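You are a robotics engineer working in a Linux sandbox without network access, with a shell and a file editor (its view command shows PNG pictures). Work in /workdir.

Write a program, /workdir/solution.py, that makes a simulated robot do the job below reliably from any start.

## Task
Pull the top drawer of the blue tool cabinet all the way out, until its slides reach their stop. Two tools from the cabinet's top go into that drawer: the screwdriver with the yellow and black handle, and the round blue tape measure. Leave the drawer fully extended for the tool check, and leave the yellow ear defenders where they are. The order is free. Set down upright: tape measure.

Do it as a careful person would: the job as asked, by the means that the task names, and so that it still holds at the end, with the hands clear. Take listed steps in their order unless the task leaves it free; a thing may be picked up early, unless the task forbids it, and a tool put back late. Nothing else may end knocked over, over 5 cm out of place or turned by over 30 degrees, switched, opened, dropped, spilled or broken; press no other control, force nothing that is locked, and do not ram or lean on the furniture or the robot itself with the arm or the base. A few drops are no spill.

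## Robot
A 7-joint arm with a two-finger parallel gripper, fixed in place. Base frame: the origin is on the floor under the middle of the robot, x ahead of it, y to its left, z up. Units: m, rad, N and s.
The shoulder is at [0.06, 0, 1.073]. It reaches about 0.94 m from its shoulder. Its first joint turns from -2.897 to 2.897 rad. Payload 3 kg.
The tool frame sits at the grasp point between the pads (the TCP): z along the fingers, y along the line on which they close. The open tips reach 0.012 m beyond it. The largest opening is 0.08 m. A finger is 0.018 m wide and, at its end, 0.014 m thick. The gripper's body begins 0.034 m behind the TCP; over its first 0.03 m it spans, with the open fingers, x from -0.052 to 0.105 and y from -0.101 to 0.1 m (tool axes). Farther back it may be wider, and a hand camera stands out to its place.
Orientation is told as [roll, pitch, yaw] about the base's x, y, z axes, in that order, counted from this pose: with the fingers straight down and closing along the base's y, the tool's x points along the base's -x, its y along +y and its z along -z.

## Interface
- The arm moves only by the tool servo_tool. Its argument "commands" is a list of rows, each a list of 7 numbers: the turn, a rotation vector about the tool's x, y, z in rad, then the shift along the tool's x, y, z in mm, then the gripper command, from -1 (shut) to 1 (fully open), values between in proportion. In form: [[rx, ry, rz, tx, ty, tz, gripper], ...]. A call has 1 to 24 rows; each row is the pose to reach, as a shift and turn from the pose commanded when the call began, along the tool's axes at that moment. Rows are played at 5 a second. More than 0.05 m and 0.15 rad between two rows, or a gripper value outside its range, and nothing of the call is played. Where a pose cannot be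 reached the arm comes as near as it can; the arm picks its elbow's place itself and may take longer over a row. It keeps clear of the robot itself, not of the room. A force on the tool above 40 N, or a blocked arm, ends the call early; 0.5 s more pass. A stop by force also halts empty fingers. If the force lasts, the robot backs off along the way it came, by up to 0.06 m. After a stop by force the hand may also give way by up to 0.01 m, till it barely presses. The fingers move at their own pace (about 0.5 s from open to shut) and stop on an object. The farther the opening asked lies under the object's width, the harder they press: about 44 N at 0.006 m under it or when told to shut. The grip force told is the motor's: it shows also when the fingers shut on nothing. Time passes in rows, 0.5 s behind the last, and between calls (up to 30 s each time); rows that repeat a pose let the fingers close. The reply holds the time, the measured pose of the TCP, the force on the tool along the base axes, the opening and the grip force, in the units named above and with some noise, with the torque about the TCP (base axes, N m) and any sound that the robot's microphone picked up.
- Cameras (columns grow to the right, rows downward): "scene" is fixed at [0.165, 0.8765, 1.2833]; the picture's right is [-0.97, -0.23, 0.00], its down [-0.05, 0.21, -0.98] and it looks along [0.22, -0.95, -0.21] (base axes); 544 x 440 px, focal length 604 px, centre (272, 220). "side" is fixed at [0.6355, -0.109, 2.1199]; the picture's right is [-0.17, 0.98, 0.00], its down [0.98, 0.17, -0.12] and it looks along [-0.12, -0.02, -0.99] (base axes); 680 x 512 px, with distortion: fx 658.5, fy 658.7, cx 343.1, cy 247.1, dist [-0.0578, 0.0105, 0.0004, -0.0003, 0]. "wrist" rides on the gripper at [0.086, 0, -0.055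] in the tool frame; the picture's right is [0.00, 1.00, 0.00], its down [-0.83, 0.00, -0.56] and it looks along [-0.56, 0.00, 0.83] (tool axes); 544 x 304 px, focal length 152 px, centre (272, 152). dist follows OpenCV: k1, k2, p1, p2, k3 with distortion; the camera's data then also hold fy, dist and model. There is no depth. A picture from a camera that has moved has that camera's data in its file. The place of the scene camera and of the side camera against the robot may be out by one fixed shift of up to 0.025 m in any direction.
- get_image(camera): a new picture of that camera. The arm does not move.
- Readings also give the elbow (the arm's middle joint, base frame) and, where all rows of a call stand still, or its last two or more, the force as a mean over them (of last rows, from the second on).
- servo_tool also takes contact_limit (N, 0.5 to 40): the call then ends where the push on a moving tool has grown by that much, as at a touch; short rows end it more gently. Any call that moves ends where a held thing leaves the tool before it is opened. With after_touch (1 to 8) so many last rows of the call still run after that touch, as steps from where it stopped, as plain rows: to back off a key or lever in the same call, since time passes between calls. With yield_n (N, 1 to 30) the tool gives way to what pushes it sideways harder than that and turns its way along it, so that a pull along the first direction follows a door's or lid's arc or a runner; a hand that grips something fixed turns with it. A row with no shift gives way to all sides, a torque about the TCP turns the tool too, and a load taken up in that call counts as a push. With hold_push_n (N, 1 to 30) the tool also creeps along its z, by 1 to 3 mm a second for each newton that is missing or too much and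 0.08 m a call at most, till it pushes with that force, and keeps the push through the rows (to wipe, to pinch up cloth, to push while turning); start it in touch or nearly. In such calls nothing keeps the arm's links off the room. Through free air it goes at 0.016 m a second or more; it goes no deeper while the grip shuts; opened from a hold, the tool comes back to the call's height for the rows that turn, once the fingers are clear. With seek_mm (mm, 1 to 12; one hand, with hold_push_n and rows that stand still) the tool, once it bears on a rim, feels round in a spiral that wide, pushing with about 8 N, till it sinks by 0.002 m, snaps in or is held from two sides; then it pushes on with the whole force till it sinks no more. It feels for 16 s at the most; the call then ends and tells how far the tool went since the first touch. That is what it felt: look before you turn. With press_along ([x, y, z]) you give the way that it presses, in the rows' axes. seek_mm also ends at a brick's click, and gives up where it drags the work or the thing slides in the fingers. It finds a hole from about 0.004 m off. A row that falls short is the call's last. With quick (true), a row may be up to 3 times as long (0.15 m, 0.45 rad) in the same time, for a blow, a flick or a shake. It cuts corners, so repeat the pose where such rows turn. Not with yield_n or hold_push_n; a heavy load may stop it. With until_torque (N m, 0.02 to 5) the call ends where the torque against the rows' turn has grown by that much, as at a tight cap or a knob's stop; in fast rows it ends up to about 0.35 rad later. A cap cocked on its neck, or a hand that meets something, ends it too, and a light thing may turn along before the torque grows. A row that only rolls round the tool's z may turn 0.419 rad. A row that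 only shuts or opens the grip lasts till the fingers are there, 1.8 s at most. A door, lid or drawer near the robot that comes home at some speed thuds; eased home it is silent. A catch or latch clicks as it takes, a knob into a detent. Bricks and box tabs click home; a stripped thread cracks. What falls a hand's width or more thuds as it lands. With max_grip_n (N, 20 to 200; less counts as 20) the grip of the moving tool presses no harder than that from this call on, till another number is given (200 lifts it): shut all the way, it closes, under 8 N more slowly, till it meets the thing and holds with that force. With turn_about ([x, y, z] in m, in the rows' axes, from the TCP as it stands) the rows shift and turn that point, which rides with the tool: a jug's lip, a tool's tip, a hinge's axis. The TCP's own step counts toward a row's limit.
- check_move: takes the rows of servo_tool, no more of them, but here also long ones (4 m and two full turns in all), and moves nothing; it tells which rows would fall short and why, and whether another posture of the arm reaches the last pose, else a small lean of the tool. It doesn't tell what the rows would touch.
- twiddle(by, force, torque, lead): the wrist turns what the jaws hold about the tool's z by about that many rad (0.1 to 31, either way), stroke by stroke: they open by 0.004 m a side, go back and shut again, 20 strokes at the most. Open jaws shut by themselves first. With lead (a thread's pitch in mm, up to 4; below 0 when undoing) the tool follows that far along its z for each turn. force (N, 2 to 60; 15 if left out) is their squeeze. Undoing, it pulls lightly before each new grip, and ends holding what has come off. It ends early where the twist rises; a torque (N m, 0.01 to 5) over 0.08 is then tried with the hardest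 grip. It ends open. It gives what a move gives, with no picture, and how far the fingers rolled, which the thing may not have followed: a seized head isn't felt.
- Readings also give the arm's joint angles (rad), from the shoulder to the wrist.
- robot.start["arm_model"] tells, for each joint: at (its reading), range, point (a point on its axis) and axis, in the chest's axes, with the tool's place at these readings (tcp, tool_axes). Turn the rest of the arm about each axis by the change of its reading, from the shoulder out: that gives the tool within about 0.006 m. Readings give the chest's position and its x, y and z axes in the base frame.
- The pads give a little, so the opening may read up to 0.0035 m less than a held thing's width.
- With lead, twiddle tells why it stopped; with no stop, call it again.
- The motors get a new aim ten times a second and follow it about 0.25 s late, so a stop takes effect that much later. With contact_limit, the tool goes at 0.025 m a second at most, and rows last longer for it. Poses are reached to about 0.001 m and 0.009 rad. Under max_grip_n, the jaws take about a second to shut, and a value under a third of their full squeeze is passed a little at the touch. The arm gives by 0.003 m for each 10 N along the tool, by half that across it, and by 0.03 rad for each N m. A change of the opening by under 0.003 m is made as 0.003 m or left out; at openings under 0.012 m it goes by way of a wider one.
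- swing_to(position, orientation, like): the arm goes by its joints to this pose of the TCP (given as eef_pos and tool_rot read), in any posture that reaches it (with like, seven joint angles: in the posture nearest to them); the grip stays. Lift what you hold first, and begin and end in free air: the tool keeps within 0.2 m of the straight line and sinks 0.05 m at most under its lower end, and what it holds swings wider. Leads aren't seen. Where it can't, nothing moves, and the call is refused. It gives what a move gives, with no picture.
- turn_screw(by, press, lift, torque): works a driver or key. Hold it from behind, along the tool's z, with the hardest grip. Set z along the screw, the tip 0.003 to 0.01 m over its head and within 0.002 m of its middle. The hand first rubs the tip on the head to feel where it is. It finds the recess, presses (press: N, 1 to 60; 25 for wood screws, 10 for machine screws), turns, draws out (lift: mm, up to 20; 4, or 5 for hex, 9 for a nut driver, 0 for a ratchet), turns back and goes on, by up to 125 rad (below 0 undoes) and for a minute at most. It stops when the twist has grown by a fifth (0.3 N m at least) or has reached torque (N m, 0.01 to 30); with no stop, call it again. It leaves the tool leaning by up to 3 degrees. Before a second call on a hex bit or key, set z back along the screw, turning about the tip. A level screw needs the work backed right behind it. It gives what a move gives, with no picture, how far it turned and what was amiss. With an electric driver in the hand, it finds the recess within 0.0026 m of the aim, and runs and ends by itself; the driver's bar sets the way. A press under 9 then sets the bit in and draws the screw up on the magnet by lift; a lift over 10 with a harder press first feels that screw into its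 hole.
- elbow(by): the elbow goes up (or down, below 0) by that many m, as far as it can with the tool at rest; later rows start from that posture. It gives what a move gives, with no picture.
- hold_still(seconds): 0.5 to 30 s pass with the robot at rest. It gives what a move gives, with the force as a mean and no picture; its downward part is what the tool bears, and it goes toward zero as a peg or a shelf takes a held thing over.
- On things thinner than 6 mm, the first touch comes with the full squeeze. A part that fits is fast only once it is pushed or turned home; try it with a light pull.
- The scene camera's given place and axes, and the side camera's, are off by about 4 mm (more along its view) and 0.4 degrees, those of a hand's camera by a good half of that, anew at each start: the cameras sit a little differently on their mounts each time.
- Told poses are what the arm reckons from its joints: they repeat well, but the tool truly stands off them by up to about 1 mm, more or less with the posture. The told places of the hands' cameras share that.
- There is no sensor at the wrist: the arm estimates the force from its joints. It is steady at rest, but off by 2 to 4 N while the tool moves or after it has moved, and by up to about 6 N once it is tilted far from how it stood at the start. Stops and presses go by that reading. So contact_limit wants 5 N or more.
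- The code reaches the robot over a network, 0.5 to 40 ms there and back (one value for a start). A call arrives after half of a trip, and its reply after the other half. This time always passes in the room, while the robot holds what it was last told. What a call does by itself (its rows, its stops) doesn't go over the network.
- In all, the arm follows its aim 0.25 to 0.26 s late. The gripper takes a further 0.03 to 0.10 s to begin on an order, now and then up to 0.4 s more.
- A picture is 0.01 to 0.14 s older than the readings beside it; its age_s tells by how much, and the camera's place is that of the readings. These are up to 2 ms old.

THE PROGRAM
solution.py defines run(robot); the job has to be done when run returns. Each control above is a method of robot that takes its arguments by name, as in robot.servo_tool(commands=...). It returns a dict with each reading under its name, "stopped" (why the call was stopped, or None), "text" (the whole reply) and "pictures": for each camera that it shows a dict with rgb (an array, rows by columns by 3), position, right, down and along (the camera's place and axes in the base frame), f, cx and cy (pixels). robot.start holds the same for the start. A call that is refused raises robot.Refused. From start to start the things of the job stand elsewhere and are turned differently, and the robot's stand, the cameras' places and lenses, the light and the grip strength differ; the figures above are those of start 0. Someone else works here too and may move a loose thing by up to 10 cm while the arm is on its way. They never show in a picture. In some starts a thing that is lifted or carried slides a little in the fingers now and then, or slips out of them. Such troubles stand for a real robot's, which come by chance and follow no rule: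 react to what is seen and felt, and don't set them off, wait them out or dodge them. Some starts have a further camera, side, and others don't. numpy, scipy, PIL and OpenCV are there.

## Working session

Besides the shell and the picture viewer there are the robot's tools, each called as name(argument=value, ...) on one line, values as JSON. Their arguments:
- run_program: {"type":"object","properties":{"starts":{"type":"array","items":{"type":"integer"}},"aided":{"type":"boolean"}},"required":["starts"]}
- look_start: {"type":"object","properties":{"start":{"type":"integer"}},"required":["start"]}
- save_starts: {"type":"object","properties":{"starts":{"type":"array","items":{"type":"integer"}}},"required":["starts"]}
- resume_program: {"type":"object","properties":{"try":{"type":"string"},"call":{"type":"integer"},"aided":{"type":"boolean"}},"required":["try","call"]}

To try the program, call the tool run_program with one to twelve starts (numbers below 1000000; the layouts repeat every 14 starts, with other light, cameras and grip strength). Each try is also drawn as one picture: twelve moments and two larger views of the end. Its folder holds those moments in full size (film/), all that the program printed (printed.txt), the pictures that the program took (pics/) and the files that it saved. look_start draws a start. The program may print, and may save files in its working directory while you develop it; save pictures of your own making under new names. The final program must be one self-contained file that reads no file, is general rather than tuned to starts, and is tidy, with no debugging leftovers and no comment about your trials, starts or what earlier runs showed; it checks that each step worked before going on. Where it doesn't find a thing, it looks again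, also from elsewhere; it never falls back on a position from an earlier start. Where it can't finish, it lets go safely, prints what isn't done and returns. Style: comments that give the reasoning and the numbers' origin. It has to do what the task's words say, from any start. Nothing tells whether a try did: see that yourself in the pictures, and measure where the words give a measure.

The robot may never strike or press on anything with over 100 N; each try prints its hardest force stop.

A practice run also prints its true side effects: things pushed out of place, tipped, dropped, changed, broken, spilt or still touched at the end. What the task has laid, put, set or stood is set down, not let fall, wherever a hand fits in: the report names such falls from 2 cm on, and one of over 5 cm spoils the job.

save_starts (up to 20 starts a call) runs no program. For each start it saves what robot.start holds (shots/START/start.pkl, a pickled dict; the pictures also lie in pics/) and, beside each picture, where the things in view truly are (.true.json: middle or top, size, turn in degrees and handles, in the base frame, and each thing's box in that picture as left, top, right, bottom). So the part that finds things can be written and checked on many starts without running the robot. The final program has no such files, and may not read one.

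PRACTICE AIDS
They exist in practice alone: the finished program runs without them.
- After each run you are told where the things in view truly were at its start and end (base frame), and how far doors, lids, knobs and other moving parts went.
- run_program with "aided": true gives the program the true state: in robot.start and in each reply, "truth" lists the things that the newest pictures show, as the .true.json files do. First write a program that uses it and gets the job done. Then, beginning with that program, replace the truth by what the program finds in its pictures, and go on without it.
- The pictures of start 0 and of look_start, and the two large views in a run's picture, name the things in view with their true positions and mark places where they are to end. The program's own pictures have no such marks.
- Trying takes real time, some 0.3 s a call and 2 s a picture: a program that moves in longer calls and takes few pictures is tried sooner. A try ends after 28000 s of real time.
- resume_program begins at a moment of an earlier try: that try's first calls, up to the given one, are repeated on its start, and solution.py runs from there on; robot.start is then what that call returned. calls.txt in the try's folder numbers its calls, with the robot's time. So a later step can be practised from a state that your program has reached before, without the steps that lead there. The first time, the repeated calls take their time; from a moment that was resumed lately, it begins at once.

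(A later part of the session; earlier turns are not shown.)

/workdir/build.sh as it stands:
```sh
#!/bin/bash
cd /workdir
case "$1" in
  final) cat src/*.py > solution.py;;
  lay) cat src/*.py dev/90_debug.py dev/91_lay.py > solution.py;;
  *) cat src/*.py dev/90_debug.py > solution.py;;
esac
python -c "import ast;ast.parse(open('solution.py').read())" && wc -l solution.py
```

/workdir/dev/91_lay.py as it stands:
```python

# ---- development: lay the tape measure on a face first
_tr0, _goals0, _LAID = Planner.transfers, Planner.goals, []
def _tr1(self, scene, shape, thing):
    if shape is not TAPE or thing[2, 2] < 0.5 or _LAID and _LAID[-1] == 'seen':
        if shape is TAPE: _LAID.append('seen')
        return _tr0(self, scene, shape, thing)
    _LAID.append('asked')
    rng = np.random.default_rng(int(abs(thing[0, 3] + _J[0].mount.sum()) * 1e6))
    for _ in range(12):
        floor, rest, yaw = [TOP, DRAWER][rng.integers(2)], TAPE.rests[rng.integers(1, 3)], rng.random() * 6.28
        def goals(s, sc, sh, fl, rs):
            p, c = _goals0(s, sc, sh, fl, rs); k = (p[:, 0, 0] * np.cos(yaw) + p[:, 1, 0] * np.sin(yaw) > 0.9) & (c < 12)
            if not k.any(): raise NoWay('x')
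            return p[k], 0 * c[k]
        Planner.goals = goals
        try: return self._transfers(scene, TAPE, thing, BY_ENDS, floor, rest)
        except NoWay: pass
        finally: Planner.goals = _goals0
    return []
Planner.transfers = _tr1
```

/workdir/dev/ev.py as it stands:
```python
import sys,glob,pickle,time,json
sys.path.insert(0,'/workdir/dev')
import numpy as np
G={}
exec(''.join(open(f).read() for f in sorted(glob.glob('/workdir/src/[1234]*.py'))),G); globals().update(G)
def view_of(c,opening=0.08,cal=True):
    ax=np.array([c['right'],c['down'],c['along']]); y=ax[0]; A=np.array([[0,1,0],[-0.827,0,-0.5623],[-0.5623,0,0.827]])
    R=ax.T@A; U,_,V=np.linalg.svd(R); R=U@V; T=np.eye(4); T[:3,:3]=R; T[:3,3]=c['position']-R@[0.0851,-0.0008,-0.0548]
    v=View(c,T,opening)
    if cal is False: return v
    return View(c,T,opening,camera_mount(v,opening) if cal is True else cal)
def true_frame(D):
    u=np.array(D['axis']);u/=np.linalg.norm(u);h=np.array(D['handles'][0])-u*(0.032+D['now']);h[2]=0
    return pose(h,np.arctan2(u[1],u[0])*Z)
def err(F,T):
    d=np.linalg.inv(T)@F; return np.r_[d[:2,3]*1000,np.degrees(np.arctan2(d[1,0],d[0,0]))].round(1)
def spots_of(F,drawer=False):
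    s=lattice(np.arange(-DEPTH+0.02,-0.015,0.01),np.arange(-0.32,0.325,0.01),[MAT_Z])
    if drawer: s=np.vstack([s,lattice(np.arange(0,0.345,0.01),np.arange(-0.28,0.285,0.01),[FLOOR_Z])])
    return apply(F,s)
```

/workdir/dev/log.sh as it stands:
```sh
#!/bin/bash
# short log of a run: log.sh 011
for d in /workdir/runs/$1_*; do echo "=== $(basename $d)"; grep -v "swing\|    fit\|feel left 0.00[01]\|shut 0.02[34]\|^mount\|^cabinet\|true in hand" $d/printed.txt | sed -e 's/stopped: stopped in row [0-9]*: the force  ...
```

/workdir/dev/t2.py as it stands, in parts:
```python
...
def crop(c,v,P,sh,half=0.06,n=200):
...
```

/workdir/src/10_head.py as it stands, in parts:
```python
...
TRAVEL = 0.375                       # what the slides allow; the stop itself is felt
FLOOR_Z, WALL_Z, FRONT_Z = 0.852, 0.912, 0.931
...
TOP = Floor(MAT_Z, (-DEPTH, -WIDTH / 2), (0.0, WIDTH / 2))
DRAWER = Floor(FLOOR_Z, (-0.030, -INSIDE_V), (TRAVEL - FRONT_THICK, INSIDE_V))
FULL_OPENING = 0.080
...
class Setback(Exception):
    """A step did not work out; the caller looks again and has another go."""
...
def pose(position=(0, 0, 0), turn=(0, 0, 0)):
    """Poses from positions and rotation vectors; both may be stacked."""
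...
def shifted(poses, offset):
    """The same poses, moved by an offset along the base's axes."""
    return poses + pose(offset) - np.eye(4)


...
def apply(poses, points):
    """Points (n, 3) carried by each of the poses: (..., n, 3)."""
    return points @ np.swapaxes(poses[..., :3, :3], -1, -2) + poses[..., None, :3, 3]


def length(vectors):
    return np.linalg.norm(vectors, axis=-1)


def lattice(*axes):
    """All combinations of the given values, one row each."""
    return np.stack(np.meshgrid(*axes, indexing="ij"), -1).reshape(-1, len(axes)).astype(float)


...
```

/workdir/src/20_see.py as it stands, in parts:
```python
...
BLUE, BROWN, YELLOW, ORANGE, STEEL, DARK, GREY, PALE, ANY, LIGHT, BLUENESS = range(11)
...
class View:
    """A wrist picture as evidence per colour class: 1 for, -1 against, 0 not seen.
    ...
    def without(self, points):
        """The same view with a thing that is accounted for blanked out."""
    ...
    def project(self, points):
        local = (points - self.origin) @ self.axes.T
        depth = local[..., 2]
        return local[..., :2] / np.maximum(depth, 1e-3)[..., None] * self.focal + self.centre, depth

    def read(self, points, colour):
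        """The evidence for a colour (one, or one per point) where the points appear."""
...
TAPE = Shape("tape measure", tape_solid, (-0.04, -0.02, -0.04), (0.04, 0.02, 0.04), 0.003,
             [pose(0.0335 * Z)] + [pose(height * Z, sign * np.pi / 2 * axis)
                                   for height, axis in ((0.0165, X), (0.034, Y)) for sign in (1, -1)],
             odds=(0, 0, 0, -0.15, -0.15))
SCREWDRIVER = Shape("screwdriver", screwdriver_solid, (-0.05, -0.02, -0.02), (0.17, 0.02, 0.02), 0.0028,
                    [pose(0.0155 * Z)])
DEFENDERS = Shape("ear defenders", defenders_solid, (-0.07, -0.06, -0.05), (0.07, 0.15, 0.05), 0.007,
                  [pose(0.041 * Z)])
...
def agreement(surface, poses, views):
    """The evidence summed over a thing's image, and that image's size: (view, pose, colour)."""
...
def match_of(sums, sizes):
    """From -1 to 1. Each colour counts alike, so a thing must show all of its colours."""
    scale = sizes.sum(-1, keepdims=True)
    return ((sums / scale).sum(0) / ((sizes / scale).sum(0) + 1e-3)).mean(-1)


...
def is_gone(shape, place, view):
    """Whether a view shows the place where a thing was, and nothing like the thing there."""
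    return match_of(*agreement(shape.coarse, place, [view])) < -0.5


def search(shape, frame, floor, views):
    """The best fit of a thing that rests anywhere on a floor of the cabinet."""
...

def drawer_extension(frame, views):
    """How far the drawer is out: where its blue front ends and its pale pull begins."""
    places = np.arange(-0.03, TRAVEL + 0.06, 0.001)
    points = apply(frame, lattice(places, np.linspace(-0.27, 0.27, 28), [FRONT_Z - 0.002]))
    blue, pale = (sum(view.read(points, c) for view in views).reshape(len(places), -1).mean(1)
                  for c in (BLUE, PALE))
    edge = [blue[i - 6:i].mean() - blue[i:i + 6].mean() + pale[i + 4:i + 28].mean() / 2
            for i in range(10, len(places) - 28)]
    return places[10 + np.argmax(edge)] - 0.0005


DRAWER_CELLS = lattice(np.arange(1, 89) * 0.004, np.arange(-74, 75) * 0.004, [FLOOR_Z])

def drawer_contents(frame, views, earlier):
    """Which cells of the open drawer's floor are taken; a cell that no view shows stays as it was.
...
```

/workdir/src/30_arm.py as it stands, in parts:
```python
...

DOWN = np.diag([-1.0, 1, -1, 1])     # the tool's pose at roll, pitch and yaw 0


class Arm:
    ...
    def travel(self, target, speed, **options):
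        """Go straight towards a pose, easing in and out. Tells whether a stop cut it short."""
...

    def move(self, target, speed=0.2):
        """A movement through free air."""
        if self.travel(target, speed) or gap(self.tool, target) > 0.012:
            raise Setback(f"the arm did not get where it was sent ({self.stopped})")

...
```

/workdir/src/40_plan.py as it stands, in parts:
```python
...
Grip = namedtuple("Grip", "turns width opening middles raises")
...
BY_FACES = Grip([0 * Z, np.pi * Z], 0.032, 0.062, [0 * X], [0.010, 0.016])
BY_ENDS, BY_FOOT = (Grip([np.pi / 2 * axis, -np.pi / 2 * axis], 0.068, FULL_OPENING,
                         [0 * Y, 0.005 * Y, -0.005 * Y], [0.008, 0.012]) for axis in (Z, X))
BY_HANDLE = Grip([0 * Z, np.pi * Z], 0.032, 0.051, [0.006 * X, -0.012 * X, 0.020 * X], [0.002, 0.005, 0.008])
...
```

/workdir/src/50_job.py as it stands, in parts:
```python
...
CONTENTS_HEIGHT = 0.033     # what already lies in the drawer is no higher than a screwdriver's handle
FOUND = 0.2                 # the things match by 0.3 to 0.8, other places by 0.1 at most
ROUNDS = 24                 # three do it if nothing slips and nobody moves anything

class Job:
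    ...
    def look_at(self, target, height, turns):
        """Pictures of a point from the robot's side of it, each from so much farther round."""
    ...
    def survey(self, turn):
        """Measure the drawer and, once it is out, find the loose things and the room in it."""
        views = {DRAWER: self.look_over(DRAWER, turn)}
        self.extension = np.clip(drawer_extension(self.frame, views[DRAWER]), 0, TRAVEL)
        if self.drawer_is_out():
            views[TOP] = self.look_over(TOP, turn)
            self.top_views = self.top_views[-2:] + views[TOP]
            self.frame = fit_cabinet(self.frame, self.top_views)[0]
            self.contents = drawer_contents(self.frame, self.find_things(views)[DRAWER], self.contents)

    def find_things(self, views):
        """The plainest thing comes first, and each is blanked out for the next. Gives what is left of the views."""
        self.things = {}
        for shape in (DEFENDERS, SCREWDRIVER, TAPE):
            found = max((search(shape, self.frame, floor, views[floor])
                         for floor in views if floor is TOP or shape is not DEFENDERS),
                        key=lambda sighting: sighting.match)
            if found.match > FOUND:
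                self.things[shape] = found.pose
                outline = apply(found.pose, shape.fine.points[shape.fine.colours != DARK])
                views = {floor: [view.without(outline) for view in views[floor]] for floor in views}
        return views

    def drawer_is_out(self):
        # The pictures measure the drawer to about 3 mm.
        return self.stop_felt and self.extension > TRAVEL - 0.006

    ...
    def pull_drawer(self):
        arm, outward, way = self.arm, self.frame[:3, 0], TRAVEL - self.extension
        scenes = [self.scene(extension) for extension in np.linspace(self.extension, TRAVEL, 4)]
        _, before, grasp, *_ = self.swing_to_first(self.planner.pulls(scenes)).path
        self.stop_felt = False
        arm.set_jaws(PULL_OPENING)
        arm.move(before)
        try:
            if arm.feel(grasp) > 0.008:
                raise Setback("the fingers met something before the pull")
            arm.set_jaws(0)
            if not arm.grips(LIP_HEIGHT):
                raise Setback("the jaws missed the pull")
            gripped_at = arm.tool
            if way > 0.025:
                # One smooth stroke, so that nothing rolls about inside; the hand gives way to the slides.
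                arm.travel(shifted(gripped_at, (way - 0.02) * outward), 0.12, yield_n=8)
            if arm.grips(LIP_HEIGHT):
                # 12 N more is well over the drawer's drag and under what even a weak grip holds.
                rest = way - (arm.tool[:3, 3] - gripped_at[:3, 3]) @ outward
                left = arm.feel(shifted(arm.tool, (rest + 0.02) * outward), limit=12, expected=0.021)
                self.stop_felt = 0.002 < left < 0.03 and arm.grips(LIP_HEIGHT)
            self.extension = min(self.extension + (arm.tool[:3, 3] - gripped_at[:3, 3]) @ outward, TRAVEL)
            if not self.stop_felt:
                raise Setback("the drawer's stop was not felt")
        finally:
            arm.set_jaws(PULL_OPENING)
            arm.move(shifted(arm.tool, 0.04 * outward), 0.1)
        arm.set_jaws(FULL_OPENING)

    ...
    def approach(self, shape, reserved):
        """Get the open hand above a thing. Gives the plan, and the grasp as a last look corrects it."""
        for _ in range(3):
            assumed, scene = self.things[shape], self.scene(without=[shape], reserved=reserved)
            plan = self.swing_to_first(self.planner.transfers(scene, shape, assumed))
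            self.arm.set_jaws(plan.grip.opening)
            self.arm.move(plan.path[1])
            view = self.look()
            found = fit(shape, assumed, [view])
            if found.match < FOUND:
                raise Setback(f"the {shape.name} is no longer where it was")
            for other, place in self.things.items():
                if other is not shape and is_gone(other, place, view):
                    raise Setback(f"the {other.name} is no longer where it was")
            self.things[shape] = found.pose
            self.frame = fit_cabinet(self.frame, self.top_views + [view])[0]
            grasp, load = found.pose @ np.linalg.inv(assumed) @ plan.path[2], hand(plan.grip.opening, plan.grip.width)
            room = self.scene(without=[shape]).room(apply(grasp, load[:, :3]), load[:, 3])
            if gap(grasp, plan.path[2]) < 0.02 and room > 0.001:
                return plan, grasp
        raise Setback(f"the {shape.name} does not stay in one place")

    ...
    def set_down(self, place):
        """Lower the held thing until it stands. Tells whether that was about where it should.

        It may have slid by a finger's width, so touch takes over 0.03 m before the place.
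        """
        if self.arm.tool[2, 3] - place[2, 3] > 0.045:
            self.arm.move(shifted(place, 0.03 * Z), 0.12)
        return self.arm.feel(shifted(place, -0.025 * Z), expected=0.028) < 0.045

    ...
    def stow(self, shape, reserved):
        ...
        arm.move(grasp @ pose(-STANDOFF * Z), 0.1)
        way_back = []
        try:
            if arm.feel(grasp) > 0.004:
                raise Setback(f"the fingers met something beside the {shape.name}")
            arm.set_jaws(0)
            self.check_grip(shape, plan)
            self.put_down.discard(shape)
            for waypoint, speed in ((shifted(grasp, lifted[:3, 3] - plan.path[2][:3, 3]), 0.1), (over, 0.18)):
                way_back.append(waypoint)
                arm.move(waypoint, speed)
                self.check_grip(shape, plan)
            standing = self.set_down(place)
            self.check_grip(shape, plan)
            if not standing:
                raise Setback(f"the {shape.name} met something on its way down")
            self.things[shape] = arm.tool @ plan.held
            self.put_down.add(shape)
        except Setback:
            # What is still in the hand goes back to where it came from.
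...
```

```bash
cd /workdir && dev/log.sh 011 260 | sed -n '/011_start11/,/011_start3/p' | head -60; cat dev/t2.py
```

```text
=== 011_start11
    search ['ear  0.59', 'scre 0.85', 'tape 0.48']
#12 survey ext 0.0000 [0.628 0.217] {ED: ([0.899, 0.093, 1.001], -23), SD: ([0.722, 0.173, 0.975], -148), TM: ([0.749, -0.181, 0.993], 101)} contents 13112 cpu 6
  #20 touch | at [0.2992, 0.461, 0.9159] F [2.5, 0.1, -0.7] open 0.024
  #20 feel left 0.0199 {'limit': 12, 'expected': 0.021} [ 1.344  0.777  0.145  1.7   -1.056  2.039  1.061]
    search ['ear  0.52', 'scre -0.21', 'scre 0.85', 'tape -0.47 LYING', 'tape 0.48']
#36 survey ext 0.3750 [0.628 0.218] {ED: ([0.9, 0.093, 1.001], -23), SD: ([0.722, 0.174, 0.975], -148), TM: ([0.749, -0.181, 0.993], 102)} contents 1493 cpu 16
  #42 approach tape measure [ 0.745 -0.184  0.993] corr [-4.516 -2.535  0.   ] -5.8 dir [ 0.    -0.5   -0.866] at [-0.     9.     6.928] lift 0.04 w 0.068 cost 5.2 tilt 30/60 from [-0.366, 0.2034, 0.9935, -0.6831] goal [-0.1002, 0.261, 0.9765, -0.7867]
  #45 shut 0.0714
  #48 touch | at [0.5221, -0.037, 0.9877] F [-5.2, 1.1, 0.3] open 0.0714
  #48 feel left 0.0272 {'expected': 0.028} [ 0.005  0.527 -0.072  1.614 -0.035  2.046 -0.075]
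    search ['ear  0.54', 'scre -0.20', 'scre 0.85', 'tape -0.47 LYING', 'tape 0.11 LYING']
#64 survey ext 0.3750 [0.629 0.218] {ED: ([0.899, 0.093, 1.001], -23), SD: ([0.723, 0.174, 0.975], -148)} contents 1560 cpu 31
  #70 approach screwdriver [0.723 0.172 0.975] corr [ 0.216 -1.402  0.   ] -1.8 dir [ 0.  0. -1.] at [6. 0. 2.] lift 0.04 w 0.032 cost 2.9 tilt 0/0 from [-0.0988, -0.0347, 0.9755, 1.3087] goal [0.2251, -0.1208, 0.8675, 2.8776]
  #73 shut 0.0324
  #77 touch | at [0.5571, 0.4573, 0.8685] F [-0.8, 0.7, 2.4] open 0.0327
  #77 feel left 0.0240 {'expected': 0.028} [ 0.321  0.695  0.489  1.689 -0.41   0.859 -1.107]
    search ['ear  0.46', 'scre 0.83', 'scre -0.04', 'tape -0.12', 'tape 0.00 LYING']
#93 survey ext 0.3750 [0.628 0.217] {ED: ([0.899, 0.092, 1.001], -23), SD: ([0.553, 0.464, 0.867], -62)} contents 1387 cpu 45
    search ['ear  0.59', 'scre 0.82', 'scre -0.02', 'tape -0.68 ONEND', 'tape 0.21 LYING']
#105 survey ext 0.3750 [0.629 0.217] {ED: ([0.899, 0.092, 1.001], -23), SD: ([0.553, 0.464, 0.867], -63), TM: ([0.516, -0.04, 0.976], 92)} contents 1656 cpu 56
  #111 approach tape measure [ 0.516 -0.039  0.976] corr [-0.002  1.307  0.   ] 0.4 dir [-0.    -0.793 -0.609] at [-0.    14.52   7.305] lift 0.06 w 0.068 cost 15.3 tilt 38/53 from [-0.0998, 0.262, 0.9765, -0.7492] goal [0.09, -0.1795, 0.8855, -1.0501]
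  #114 shut 0.0714
  #118 touch | at [0.6781, 0.412, 0.8937] F [0.1, -1.0, 0.1] open 0.0714
  #118 feel left 0.0259 {'expected': 0.028} [ 0.225  0.782  0.585  1.663 -1.707  0.981 -1.089]
    search ['ear  0.58', 'scre 0.81', 'scre 0.01', 'tape 0.43', 'tape -0.13']
#134 survey ext 0.3750 [0.631 0.218] {ED: ([0.899, 0.092, 1.001], -22), SD: ([0.554, 0.464, 0.867], -63), TM: ([0.694, 0.407, 0.885], 76)} contents 1653 cpu 74
Done: the drawer is out at its stop, with the screwdriver and the upright tape measure in it.
=== 011_start3
from ev import *
# crops round the tape: picture, evidence, model
def crop(c,v,P,sh,half=0.06,n=200):
    px,d=v.project(P[:3,3]); r=half*v.focal[0]/d; s=n/(2*r)
    M=np.array([[s,0,n/2-s*px[0]],[0,s,n/2-s*px[1]]])
    im=cv2.warpAffine((255*(c['rgb']/255.)**0.7).astype(np.uint8),M,(n,n),flags=cv2.INTER_CUBIC)
    e=(v.evidence+1)/2; e=np.dstack([e[...,BROWN],e[...,YELLOW],e[...,BLUE]]); e=cv2.warpAffine((255*e).astype(np.uint8),M,(n,n),flags=cv2.INTER_LINEAR)
    mo=im.copy(); pts=apply(P,sh.fine.points); nr=sh.fine.normals@P[:3,:3].T; vis=((v.origin-pts)*nr).sum(1)>0
    for p,col in zip(v.project(pts)[0][vis],sh.fine.colours[vis]):
        q=M@[*p,1]; cv2.circle(mo,(int(q[0]),int(q[1])),1,{BLUE:(0,255,255),BROWN:(255,0,0),YELLOW:(255,255,0)}.get(col,(255,255,255)),-1)
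    return np.vstack([im,e,mo])[...,::-1]
if __name__=='__main__':
    L=pickle.load(open('/workdir/runs/005_start13/log.pkl','rb')); print([l[0] for l in L]); out=[]
    for l in L[:9]:
        tr={t['name']:t for t in l[3]['truth']}
        if 'tape measure' not in tr: continue
        t=tr['tape measure']; P=pose(t['centre'],np.radians(t['yaw'])*Z); out.append(crop(l[2],view_of(l[2]),P,TAPE))
    row2=[]
    for st in (0,2,3,4,5,6,7):
        L=pickle.load(open(f'/workdir/runs/004_start{st}/log.pkl','rb')); t={t['name']:t for t in L[1][3]['truth']}['tape measure']; P=pose(t['centre'],np.radians(t['yaw'])*Z)
        row2.append(crop(L[1][2],view_of(L[1][2]),P,TAPE))
    while len(row2)<len(out): row2.append(0*row2[0])
    cv2.imwrite('/workdir/pics/z.png',np.vstack([np.hstack(out),np.hstack(row2)]))
```

```bash
cd /workdir && cat > dev/e3.py <<'E'
from ev import *
from t2 import crop
L=pickle.load(open('/workdir/runs/011_start11/log.pkl','rb'))
P=[l['things'].get('tape measure') for l in L]
T=[p for p in P if p is not None and p[2,2]<0.5][-1]
print(T.round(3))
out=[]
for i in range(9,24):
    l=L[i]; v=View(l['picture'],l['tool'],l['opening'],l['mount']); px,d=v.project(T[:3,3])
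    if d>0.02 and 0<px[0]<544 and 0<px[1]<304:
        s,z=agreement(TAPE.fine,T[None],[v]); print(i,px.round(),round(d,2),(s/z).round(2).ravel(), (z/z.sum()).round(2).ravel())
        out.append(crop(l['picture'],v,T,TAPE,n=170))
cv2.imwrite('/workdir/pics/z.png',np.hstack(out[:10]))
E
cd dev && python e3.py
```

```text
[[-0.031 -0.     1.     0.516]
 [ 1.     0.     0.031 -0.04 ]
 [ 0.     1.     0.     0.976]
 [ 0.     0.     0.     1.   ]]Traceback (most recent call last):
  File "/workdir/dev/e3.py", line 11, in <module>
    s,z=agreement(TAPE.fine,T[None],[v]); print(i,px.round(),round(d,2),(s/z).round(2).ravel(), (z/z.sum()).round(2).ravel())
                                                             ~~~~~^^^^^
TypeError: type numpy.ndarray doesn't define __round__ method
```

View /workdir/pics/z.png

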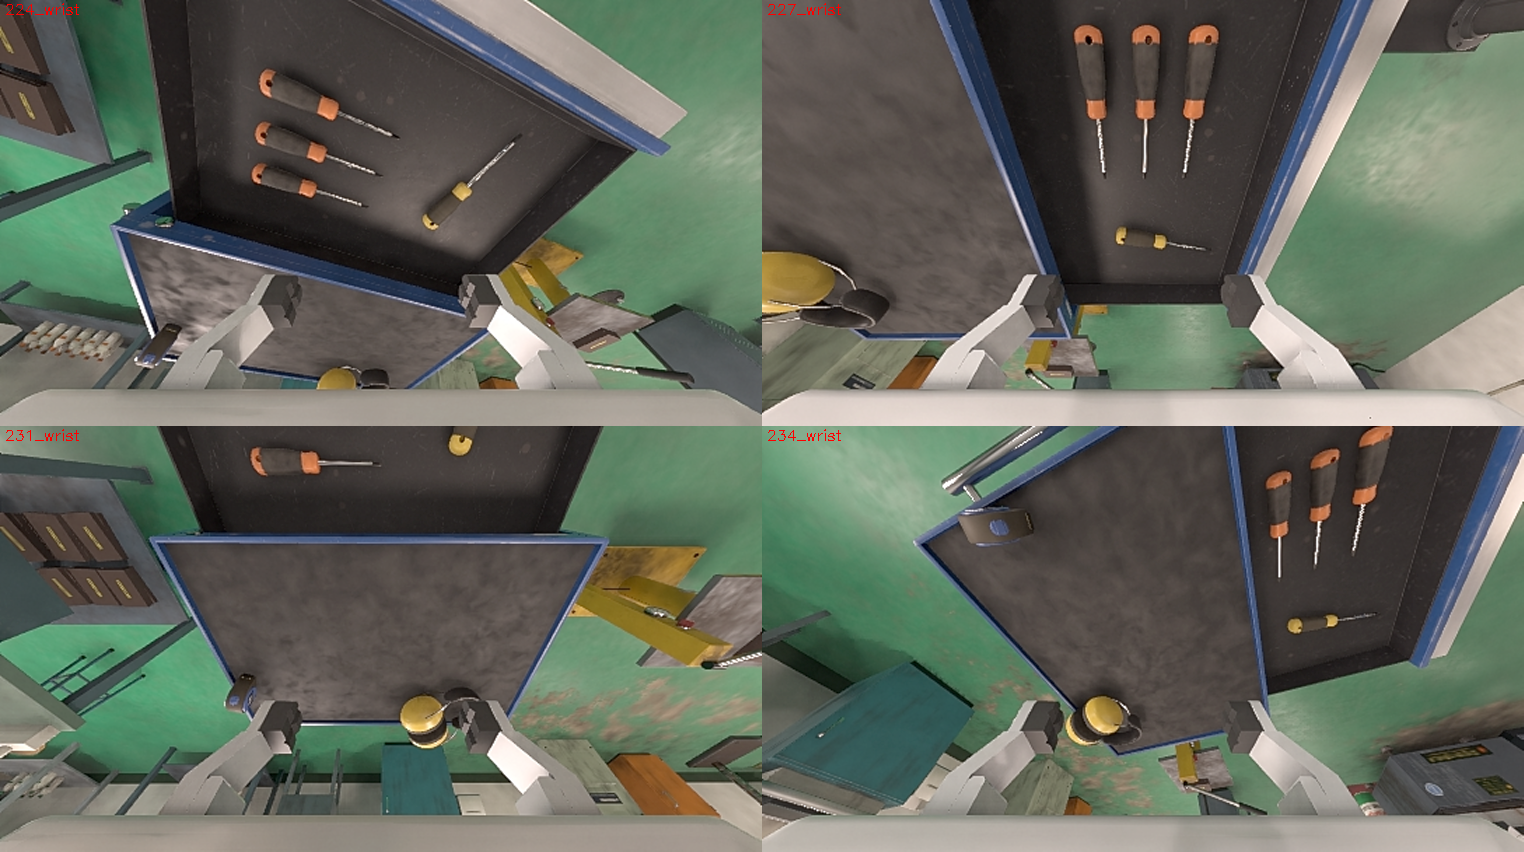

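```bash
cd /workdir/dev && sed -i 's/round(d,2)/np.round(d,2)/' e3.py && python e3.py
```

```text
[[-0.031 -0.     1.     0.516]
 [ 1.     0.     0.031 -0.04 ]
 [ 0.     1.     0.     0.976]
 [ 0.     0.     0.     1.   ]]
9 [ 69. 153.] 0.28 [-0.47  0.5 ] [0.2 0.8]
11 [152.   4.] 0.25 [ 0.45 -0.01] [0.33 0.67]
18 [127. 203.] 0.36 [-0.61  0.32] [0.19 0.81]
19 [10. 67.] 0.2 [0.26 0.46] [0.21 0.79]
20 [136.  67.] 0.29 [0.67 0.22] [0.3 0.7]
22 [272. 135.] 0.18 [0.76 0.47] [0.22 0.78]
23 [125. 202.] 0.36 [-1.   -0.85] [0.19 0.81]
```

View /workdir/pics/z.png

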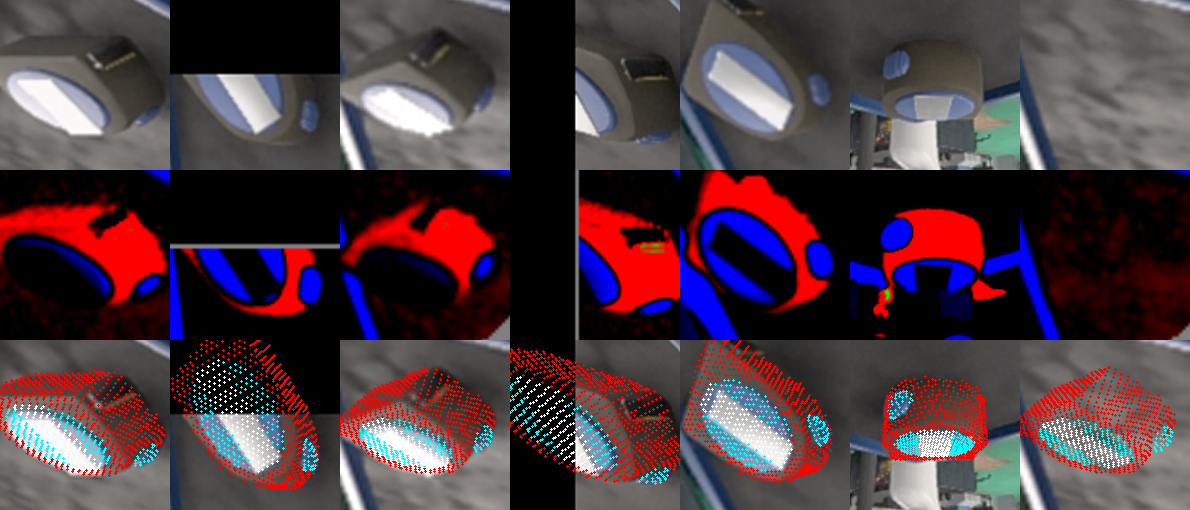

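```bash
cd /workdir && python - <<'E'
import re
def sub(f,a,b):
    s=open(f).read(); assert s.count(a)==1,(f,a,s.count(a)); open(f,'w').write(s.replace(a,b))
S='src/20_see.py'
s=open(S).read()
i=s.index('def drawer_extension'); j=s.index('DRAWER_CELLS = ')
s=s[:i]+'''def drawer_extension(frame, views, earlier):
    """How far the drawer is out: where its blue front ends and its pale pull begins.

    Where no view shows that edge, the earlier measure stands.
    """
    places = np.arange(-0.03, TRAVEL + 0.06, 0.001)
    points = apply(frame, lattice(places, np.linspace(-0.27, 0.27, 28), [FRONT_Z - 0.002]))
    edges = []
    for view in views:
        blue, pale = (view.read(points, colour).reshape(len(places), -1) for colour in (BLUE, PALE))
        shown = (blue != 0).sum(1) + 4
        blue, pale = blue.sum(1) / shown, pale.sum(1) / shown
        edges.append([(blue[i - 6:i].mean() - blue[i:i + 6].mean()) / 2 + pale[i + 4:i + 28].mean()
                      for i in range(10, len(places) - 28)])
    # The edge scores 0.7 to 1.6; the cabinet's own blue face, having no pull, 0.4 at most.
    if np.max(edges) < 0.55:
        return earlier
    return np.clip(places[10 + np.argmax((np.maximum(edges, 0) ** 2).sum(0))] - 0.0005, 0, TRAVEL)


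'''+s[j:]
open(S,'w').write(s)
sub(S,'''    """Whether a view shows the place where a thing was, and nothing like the thing there."""
    return match_of(*agreement(shape.coarse, place, [view])) < -0.5
''','''    """Whether a view looks down on the place where a thing was, and shows nothing like it there."""
    ray = view.origin - place[:3, 3]
    return ray[2] > 0.3 * length(ray) and match_of(*agreement(shape.coarse, place, [view])) < -0.5
''')
A='src/30_arm.py'
sub(A,'''    def move(self, target, speed=0.2):
        """A movement through free air."""
        if self.travel(target, speed) or''','''    def move(self, target):
        """A movement through free air."""
        if self.travel(target, SPEED) or''')
sub(A,'''at roll, pitch and yaw 0
''','''at roll, pitch and yaw 0
SPEED = 0.12                         # m/s; the stop at 40 N comes 0.25 s late, yet stays well under 100 N
''')
P='src/40_plan.py'
sub(P,'''BY_ENDS, BY_FOOT = (Grip([np.pi / 2 * axis, -np.pi / 2 * axis], 0.068, FULL_OPENING,
                         [0 * Y, 0.005 * Y, -0.005 * Y], [0.008, 0.012]) for axis in (Z, X))''',
'''BY_ENDS, BY_FOOT = (Grip([np.pi / 2 * axis, -np.pi / 2 * axis], width, FULL_OPENING,
                         [0 * Y, 0.005 * Y, -0.005 * Y], [0.008, 0.012]) for axis, width in ((Z, 0.071), (X, 0.068)))''')
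J='src/50_job.py'
s=open(J).read()
s=s.replace(', 0.1)\n',')\n').replace('shifted(place, 0.03 * Z), 0.12)','shifted(place, 0.03 * Z))').replace('outward), 0.12, yield_n=8','outward), SPEED, yield_n=8')
open(J,'w').write(s)
sub(J,'''            for waypoint, speed in ((shifted(grasp, lifted[:3, 3] - plan.path[2][:3, 3]), 0.1), (over, 0.18)):
                way_back.append(waypoint)
                arm.move(waypoint, speed)
''','''            for waypoint in (shifted(grasp, lifted[:3, 3] - plan.path[2][:3, 3]), over):
                way_back.append(waypoint)
                arm.move(waypoint)
''')
sub(J,'''        self.extension = np.clip(drawer_extension(self.frame, views[DRAWER]), 0, TRAVEL)
''','''        self.extension = drawer_extension(self.frame, views[DRAWER], self.extension)
''')
sub(J,'''            self.contents = drawer_contents(self.frame, self.find_things(views)[DRAWER], self.contents)
''','''            self.find_things(views)
            self.contents = drawer_contents(self.frame, self.unexplained(views[DRAWER]), self.contents)
''')
s=open(J).read()
i=s.index('    def find_things'); j=s.index('    def drawer_is_out')
s=s[:i]+'''    def unexplained(self, views):
        """The views with the things found so far blanked out."""
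        for shape, place in self.things.items():
            outline = apply(place, shape.fine.points[shape.fine.colours != DARK])
            views = [view.without(outline) for view in views]
        return views

    def find_things(self, views):
        """Search the views of each floor. The plainest thing comes first, so that it cannot pass for another."""
        self.things = {}
        for shape in (DEFENDERS, SCREWDRIVER, TAPE):
            found, floor = max(((search(shape, self.frame, floor, self.unexplained(views[floor])), floor)
                                for floor in views if floor is TOP or shape is not DEFENDERS),
                               key=lambda pair: pair[0].match)
            if found.match < PLAIN:
                # Glare or the picture's edge may spoil a distant view: look again, as low as a swing may go.
                spot = found.pose[:3, 3]
                closer = self.unexplained(self.look_at(spot, 1.19 - spot[2], (-0.7, 0.7)))
                found = search(shape, self.frame, floor, closer)
            if found.match > FOUND:
                self.things[shape] = found.pose

'''+s[j:]
open(J,'w').write(s)
sub(J,'''FOUND = 0.2                 # the things match by 0.3 to 0.8, other places by 0.1 at most
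''','''FOUND, PLAIN = 0.2, 0.3     # a thing in plain view matches by 0.3 to 0.8, other places by 0.1 at most
''')
sub(J,'''            for other, place in self.things.items():
                if other is not shape and is_gone(other, place, view):
                    raise Setback(f"the {other.name} is no longer where it was")
            self.things[shape] = found.pose
''','''            self.things[shape] = found.pose
            rest = view.without(apply(found.pose, shape.fine.points))
            if DEFENDERS in self.things and is_gone(DEFENDERS, self.things[DEFENDERS], rest):
                raise Setback("the ear defenders are no longer where they were")
''')
E
cat > dev/e4.py <<'E'
from ev import *
for f in sorted(glob.glob('/workdir/runs/0[01][0189]_*/log.pkl')):
    L=pickle.load(open(f,'rb')); out=[]
    for i,l in enumerate(L):
        if not isinstance(l,dict) or 'mount' not in l or l['frame'] is None or 'ear defenders' not in l['things']: continue
        v=View(l['picture'],l['tool'],l['opening'],l['mount'])
        if l['opening']>0.07 and v.origin[2]>1.19: continue
        P=l['things']['ear defenders']; ray=v.origin-P[:3,3]
        out.append('%.2f/%.2f'%(ray[2]/length(ray),match_of(*agreement(DEFENDERS.coarse,P,[v]))))
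    print(f.split('/')[-2],' '.join(out[:14]))
E
cd dev; python e4.py
```

```text
008_start1 0.38/0.50 0.45/0.26 0.76/0.50 0.63/0.38 0.39/0.46 0.45/0.16 0.76/0.41 0.63/0.42 0.24/-0.07 0.19/-0.02 0.22/0.00 0.46/0.08 0.31/0.01 0.18/0.00
009_start0 0.31/-0.20 0.28/0.00 0.34/0.00 0.27/0.00 0.39/-0.20 0.28/0.27 0.18/-0.02 0.18/-0.12 0.29/0.27 0.18/-0.17 0.55/0.52 0.49/0.39 0.69/-0.41 0.55/-0.52
009_start2 0.67/0.00 0.68/0.00 0.55/0.00 0.22/0.00 0.37/0.00 0.24/0.00 0.32/0.00 0.21/0.00 0.30/0.00
009_start3 0.26/0.22 0.17/0.16 0.12/0.00 0.32/-0.03 0.19/-0.43 0.10/0.00
009_start4 0.40/0.00 0.55/0.31 0.55/0.36 0.79/-0.47 0.58/-0.55 0.39/0.00 0.55/0.32 0.54/0.48 0.78/-0.50 0.57/-0.50 0.55/0.30 0.55/0.39 0.78/-0.49 0.57/-0.59
009_start5 0.34/0.08 0.24/0.04 0.20/0.00 0.23/-0.02 0.14/0.00 0.11/0.00
009_start6 0.41/0.12 0.29/0.02 0.17/0.00 0.34/-0.05 0.41/-0.03 0.32/-0.04 0.15/0.00
010_start0 0.50/0.00 0.35/0.17
010_start4 0.42/0.00 0.36/0.00 0.30/0.00
010_start7 0.39/-0.08 0.37/0.09 0.32/0.09
010_start8 0.34/-0.03 0.26/0.00
011_start1 0.20/0.14 0.51/0.10 0.21/-0.11 0.34/-0.07
011_start11 0.18/0.12 0.42/0.18 0.19/0.00
011_start3 0.31/0.18 0.24/0.00 0.22/0.00 0.23/0.00 0.39/0.12 0.32/0.19
011_start9 -0.02/-0.62 -0.02/-0.74 0.02/-0.43 0.26/0.04 0.27/-0.01 0.06/-0.43 0.06/-0.11 0.06/-0.12 0.02/-0.10 0.27/-0.05 0.31/0.35 0.06/-0.48 0.02/-0.46 0.06/-0.15
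```

```bash
cd /workdir/dev && python - <<'E'
from ev import *
ims=[]
for r in ('009_start4','009_start0'):
    L=pickle.load(open(f'/workdir/runs/{r}/log.pkl','rb'))
    for i,l in enumerate(L):
        if l['frame'] is None or 'ear defenders' not in l['things']: continue
        v=View(l['picture'],l['tool'],l['opening'],l['mount']); P=l['things']['ear defenders']
        m=match_of(*agreement(DEFENDERS.coarse,P,[v]))
        if m<-0.35:
            print(r,i,l['opening'],m); im=l['picture']['rgb'].copy()
            for p in v.project(apply(P,DEFENDERS.coarse.points))[0]: cv2.circle(im,tuple(p.astype(int).tolist()),1,(255,0,0),-1)
            ims.append(im[...,::-1])
cv2.imwrite('/workdir/pics/z.png',np.vstack([np.hstack(ims[:2]),np.hstack(ims[-2:])]))
E
```

```text
009_start4 11 0.063 -0.4712369911401855
009_start4 12 0.063 -0.5455001094414443
009_start4 16 0.063 -0.49720401777795353
009_start4 17 0.063 -0.5035526329239635
009_start4 20 0.063 -0.4948092910315694
009_start4 21 0.063 -0.5885831959423105
009_start4 24 0.063 -0.5043625212255478
009_start4 25 0.063 -0.5191266817729485
009_start4 29 0.0798 -0.49287206239236486
009_start4 30 0.0798 -0.4641632532034984
009_start0 12 0.0796 -0.35939768538057604
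009_start0 13 0.0796 -0.45048788573751575
009_start0 17 0.0796 -0.4421631696472918
009_start0 24 0.0799 -0.4494166542122432
009_start0 30 0.0796 -0.4299697659800896
009_start0 31 0.0796 -0.5137042207914767
009_start0 34 0.0796 -0.45451549489611975
009_start0 35 0.0796 -0.5050541611251215
009_start0 38 0.0796 -0.4622506862737711
009_start0 39 0.0796 -0.5101432701491174
009_start0 44 0.0 -0.4106205769977213
009_start0 45 0.0 -0.5249976483827532
009_start0 49 0.0 -0.4920329084793093
009_start0 53 0.0 -0.4861344441843148
009_start0 57 0.0 -0.49204220641921964
009_start0 61 0.0 -0.4947278930015472
009_start0 65 0.0 -0.4930964232662139
009_start0 69 0.0 -0.494715834106241
```

View /workdir/pics/z.png

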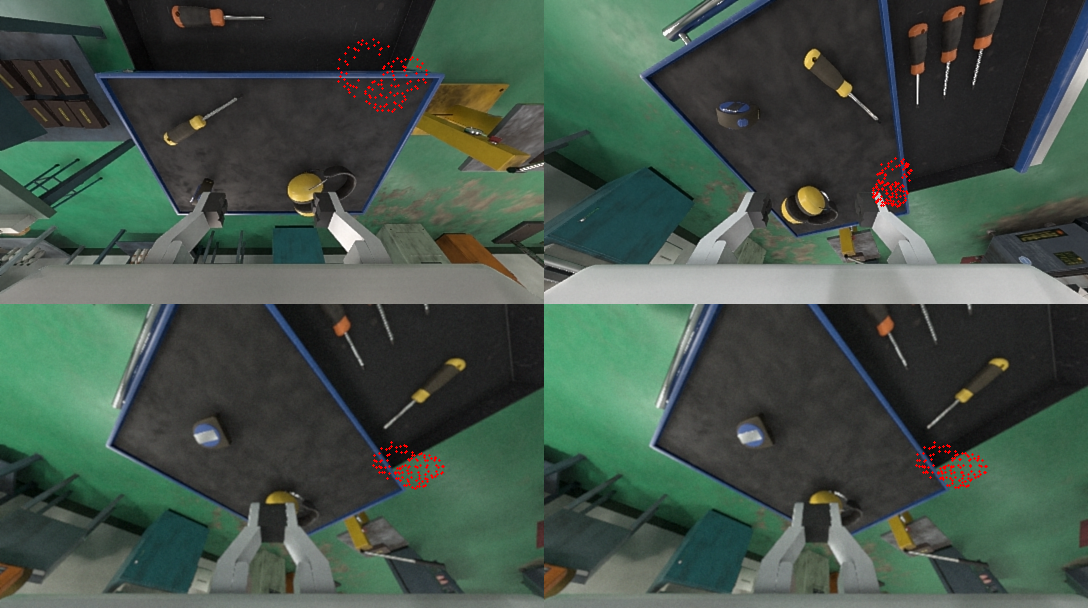

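```bash
cd /workdir && sed -i 's/\[view\])) < -0.5/[view])) < -0.35/' src/20_see.py && grep -n "< -0.35" src/20_see.py && ./build.sh
```

```text
249:    return ray[2] > 0.3 * length(ray) and match_of(*agreement(shape.coarse, place, [view])) < -0.35
1323 solution.py
```

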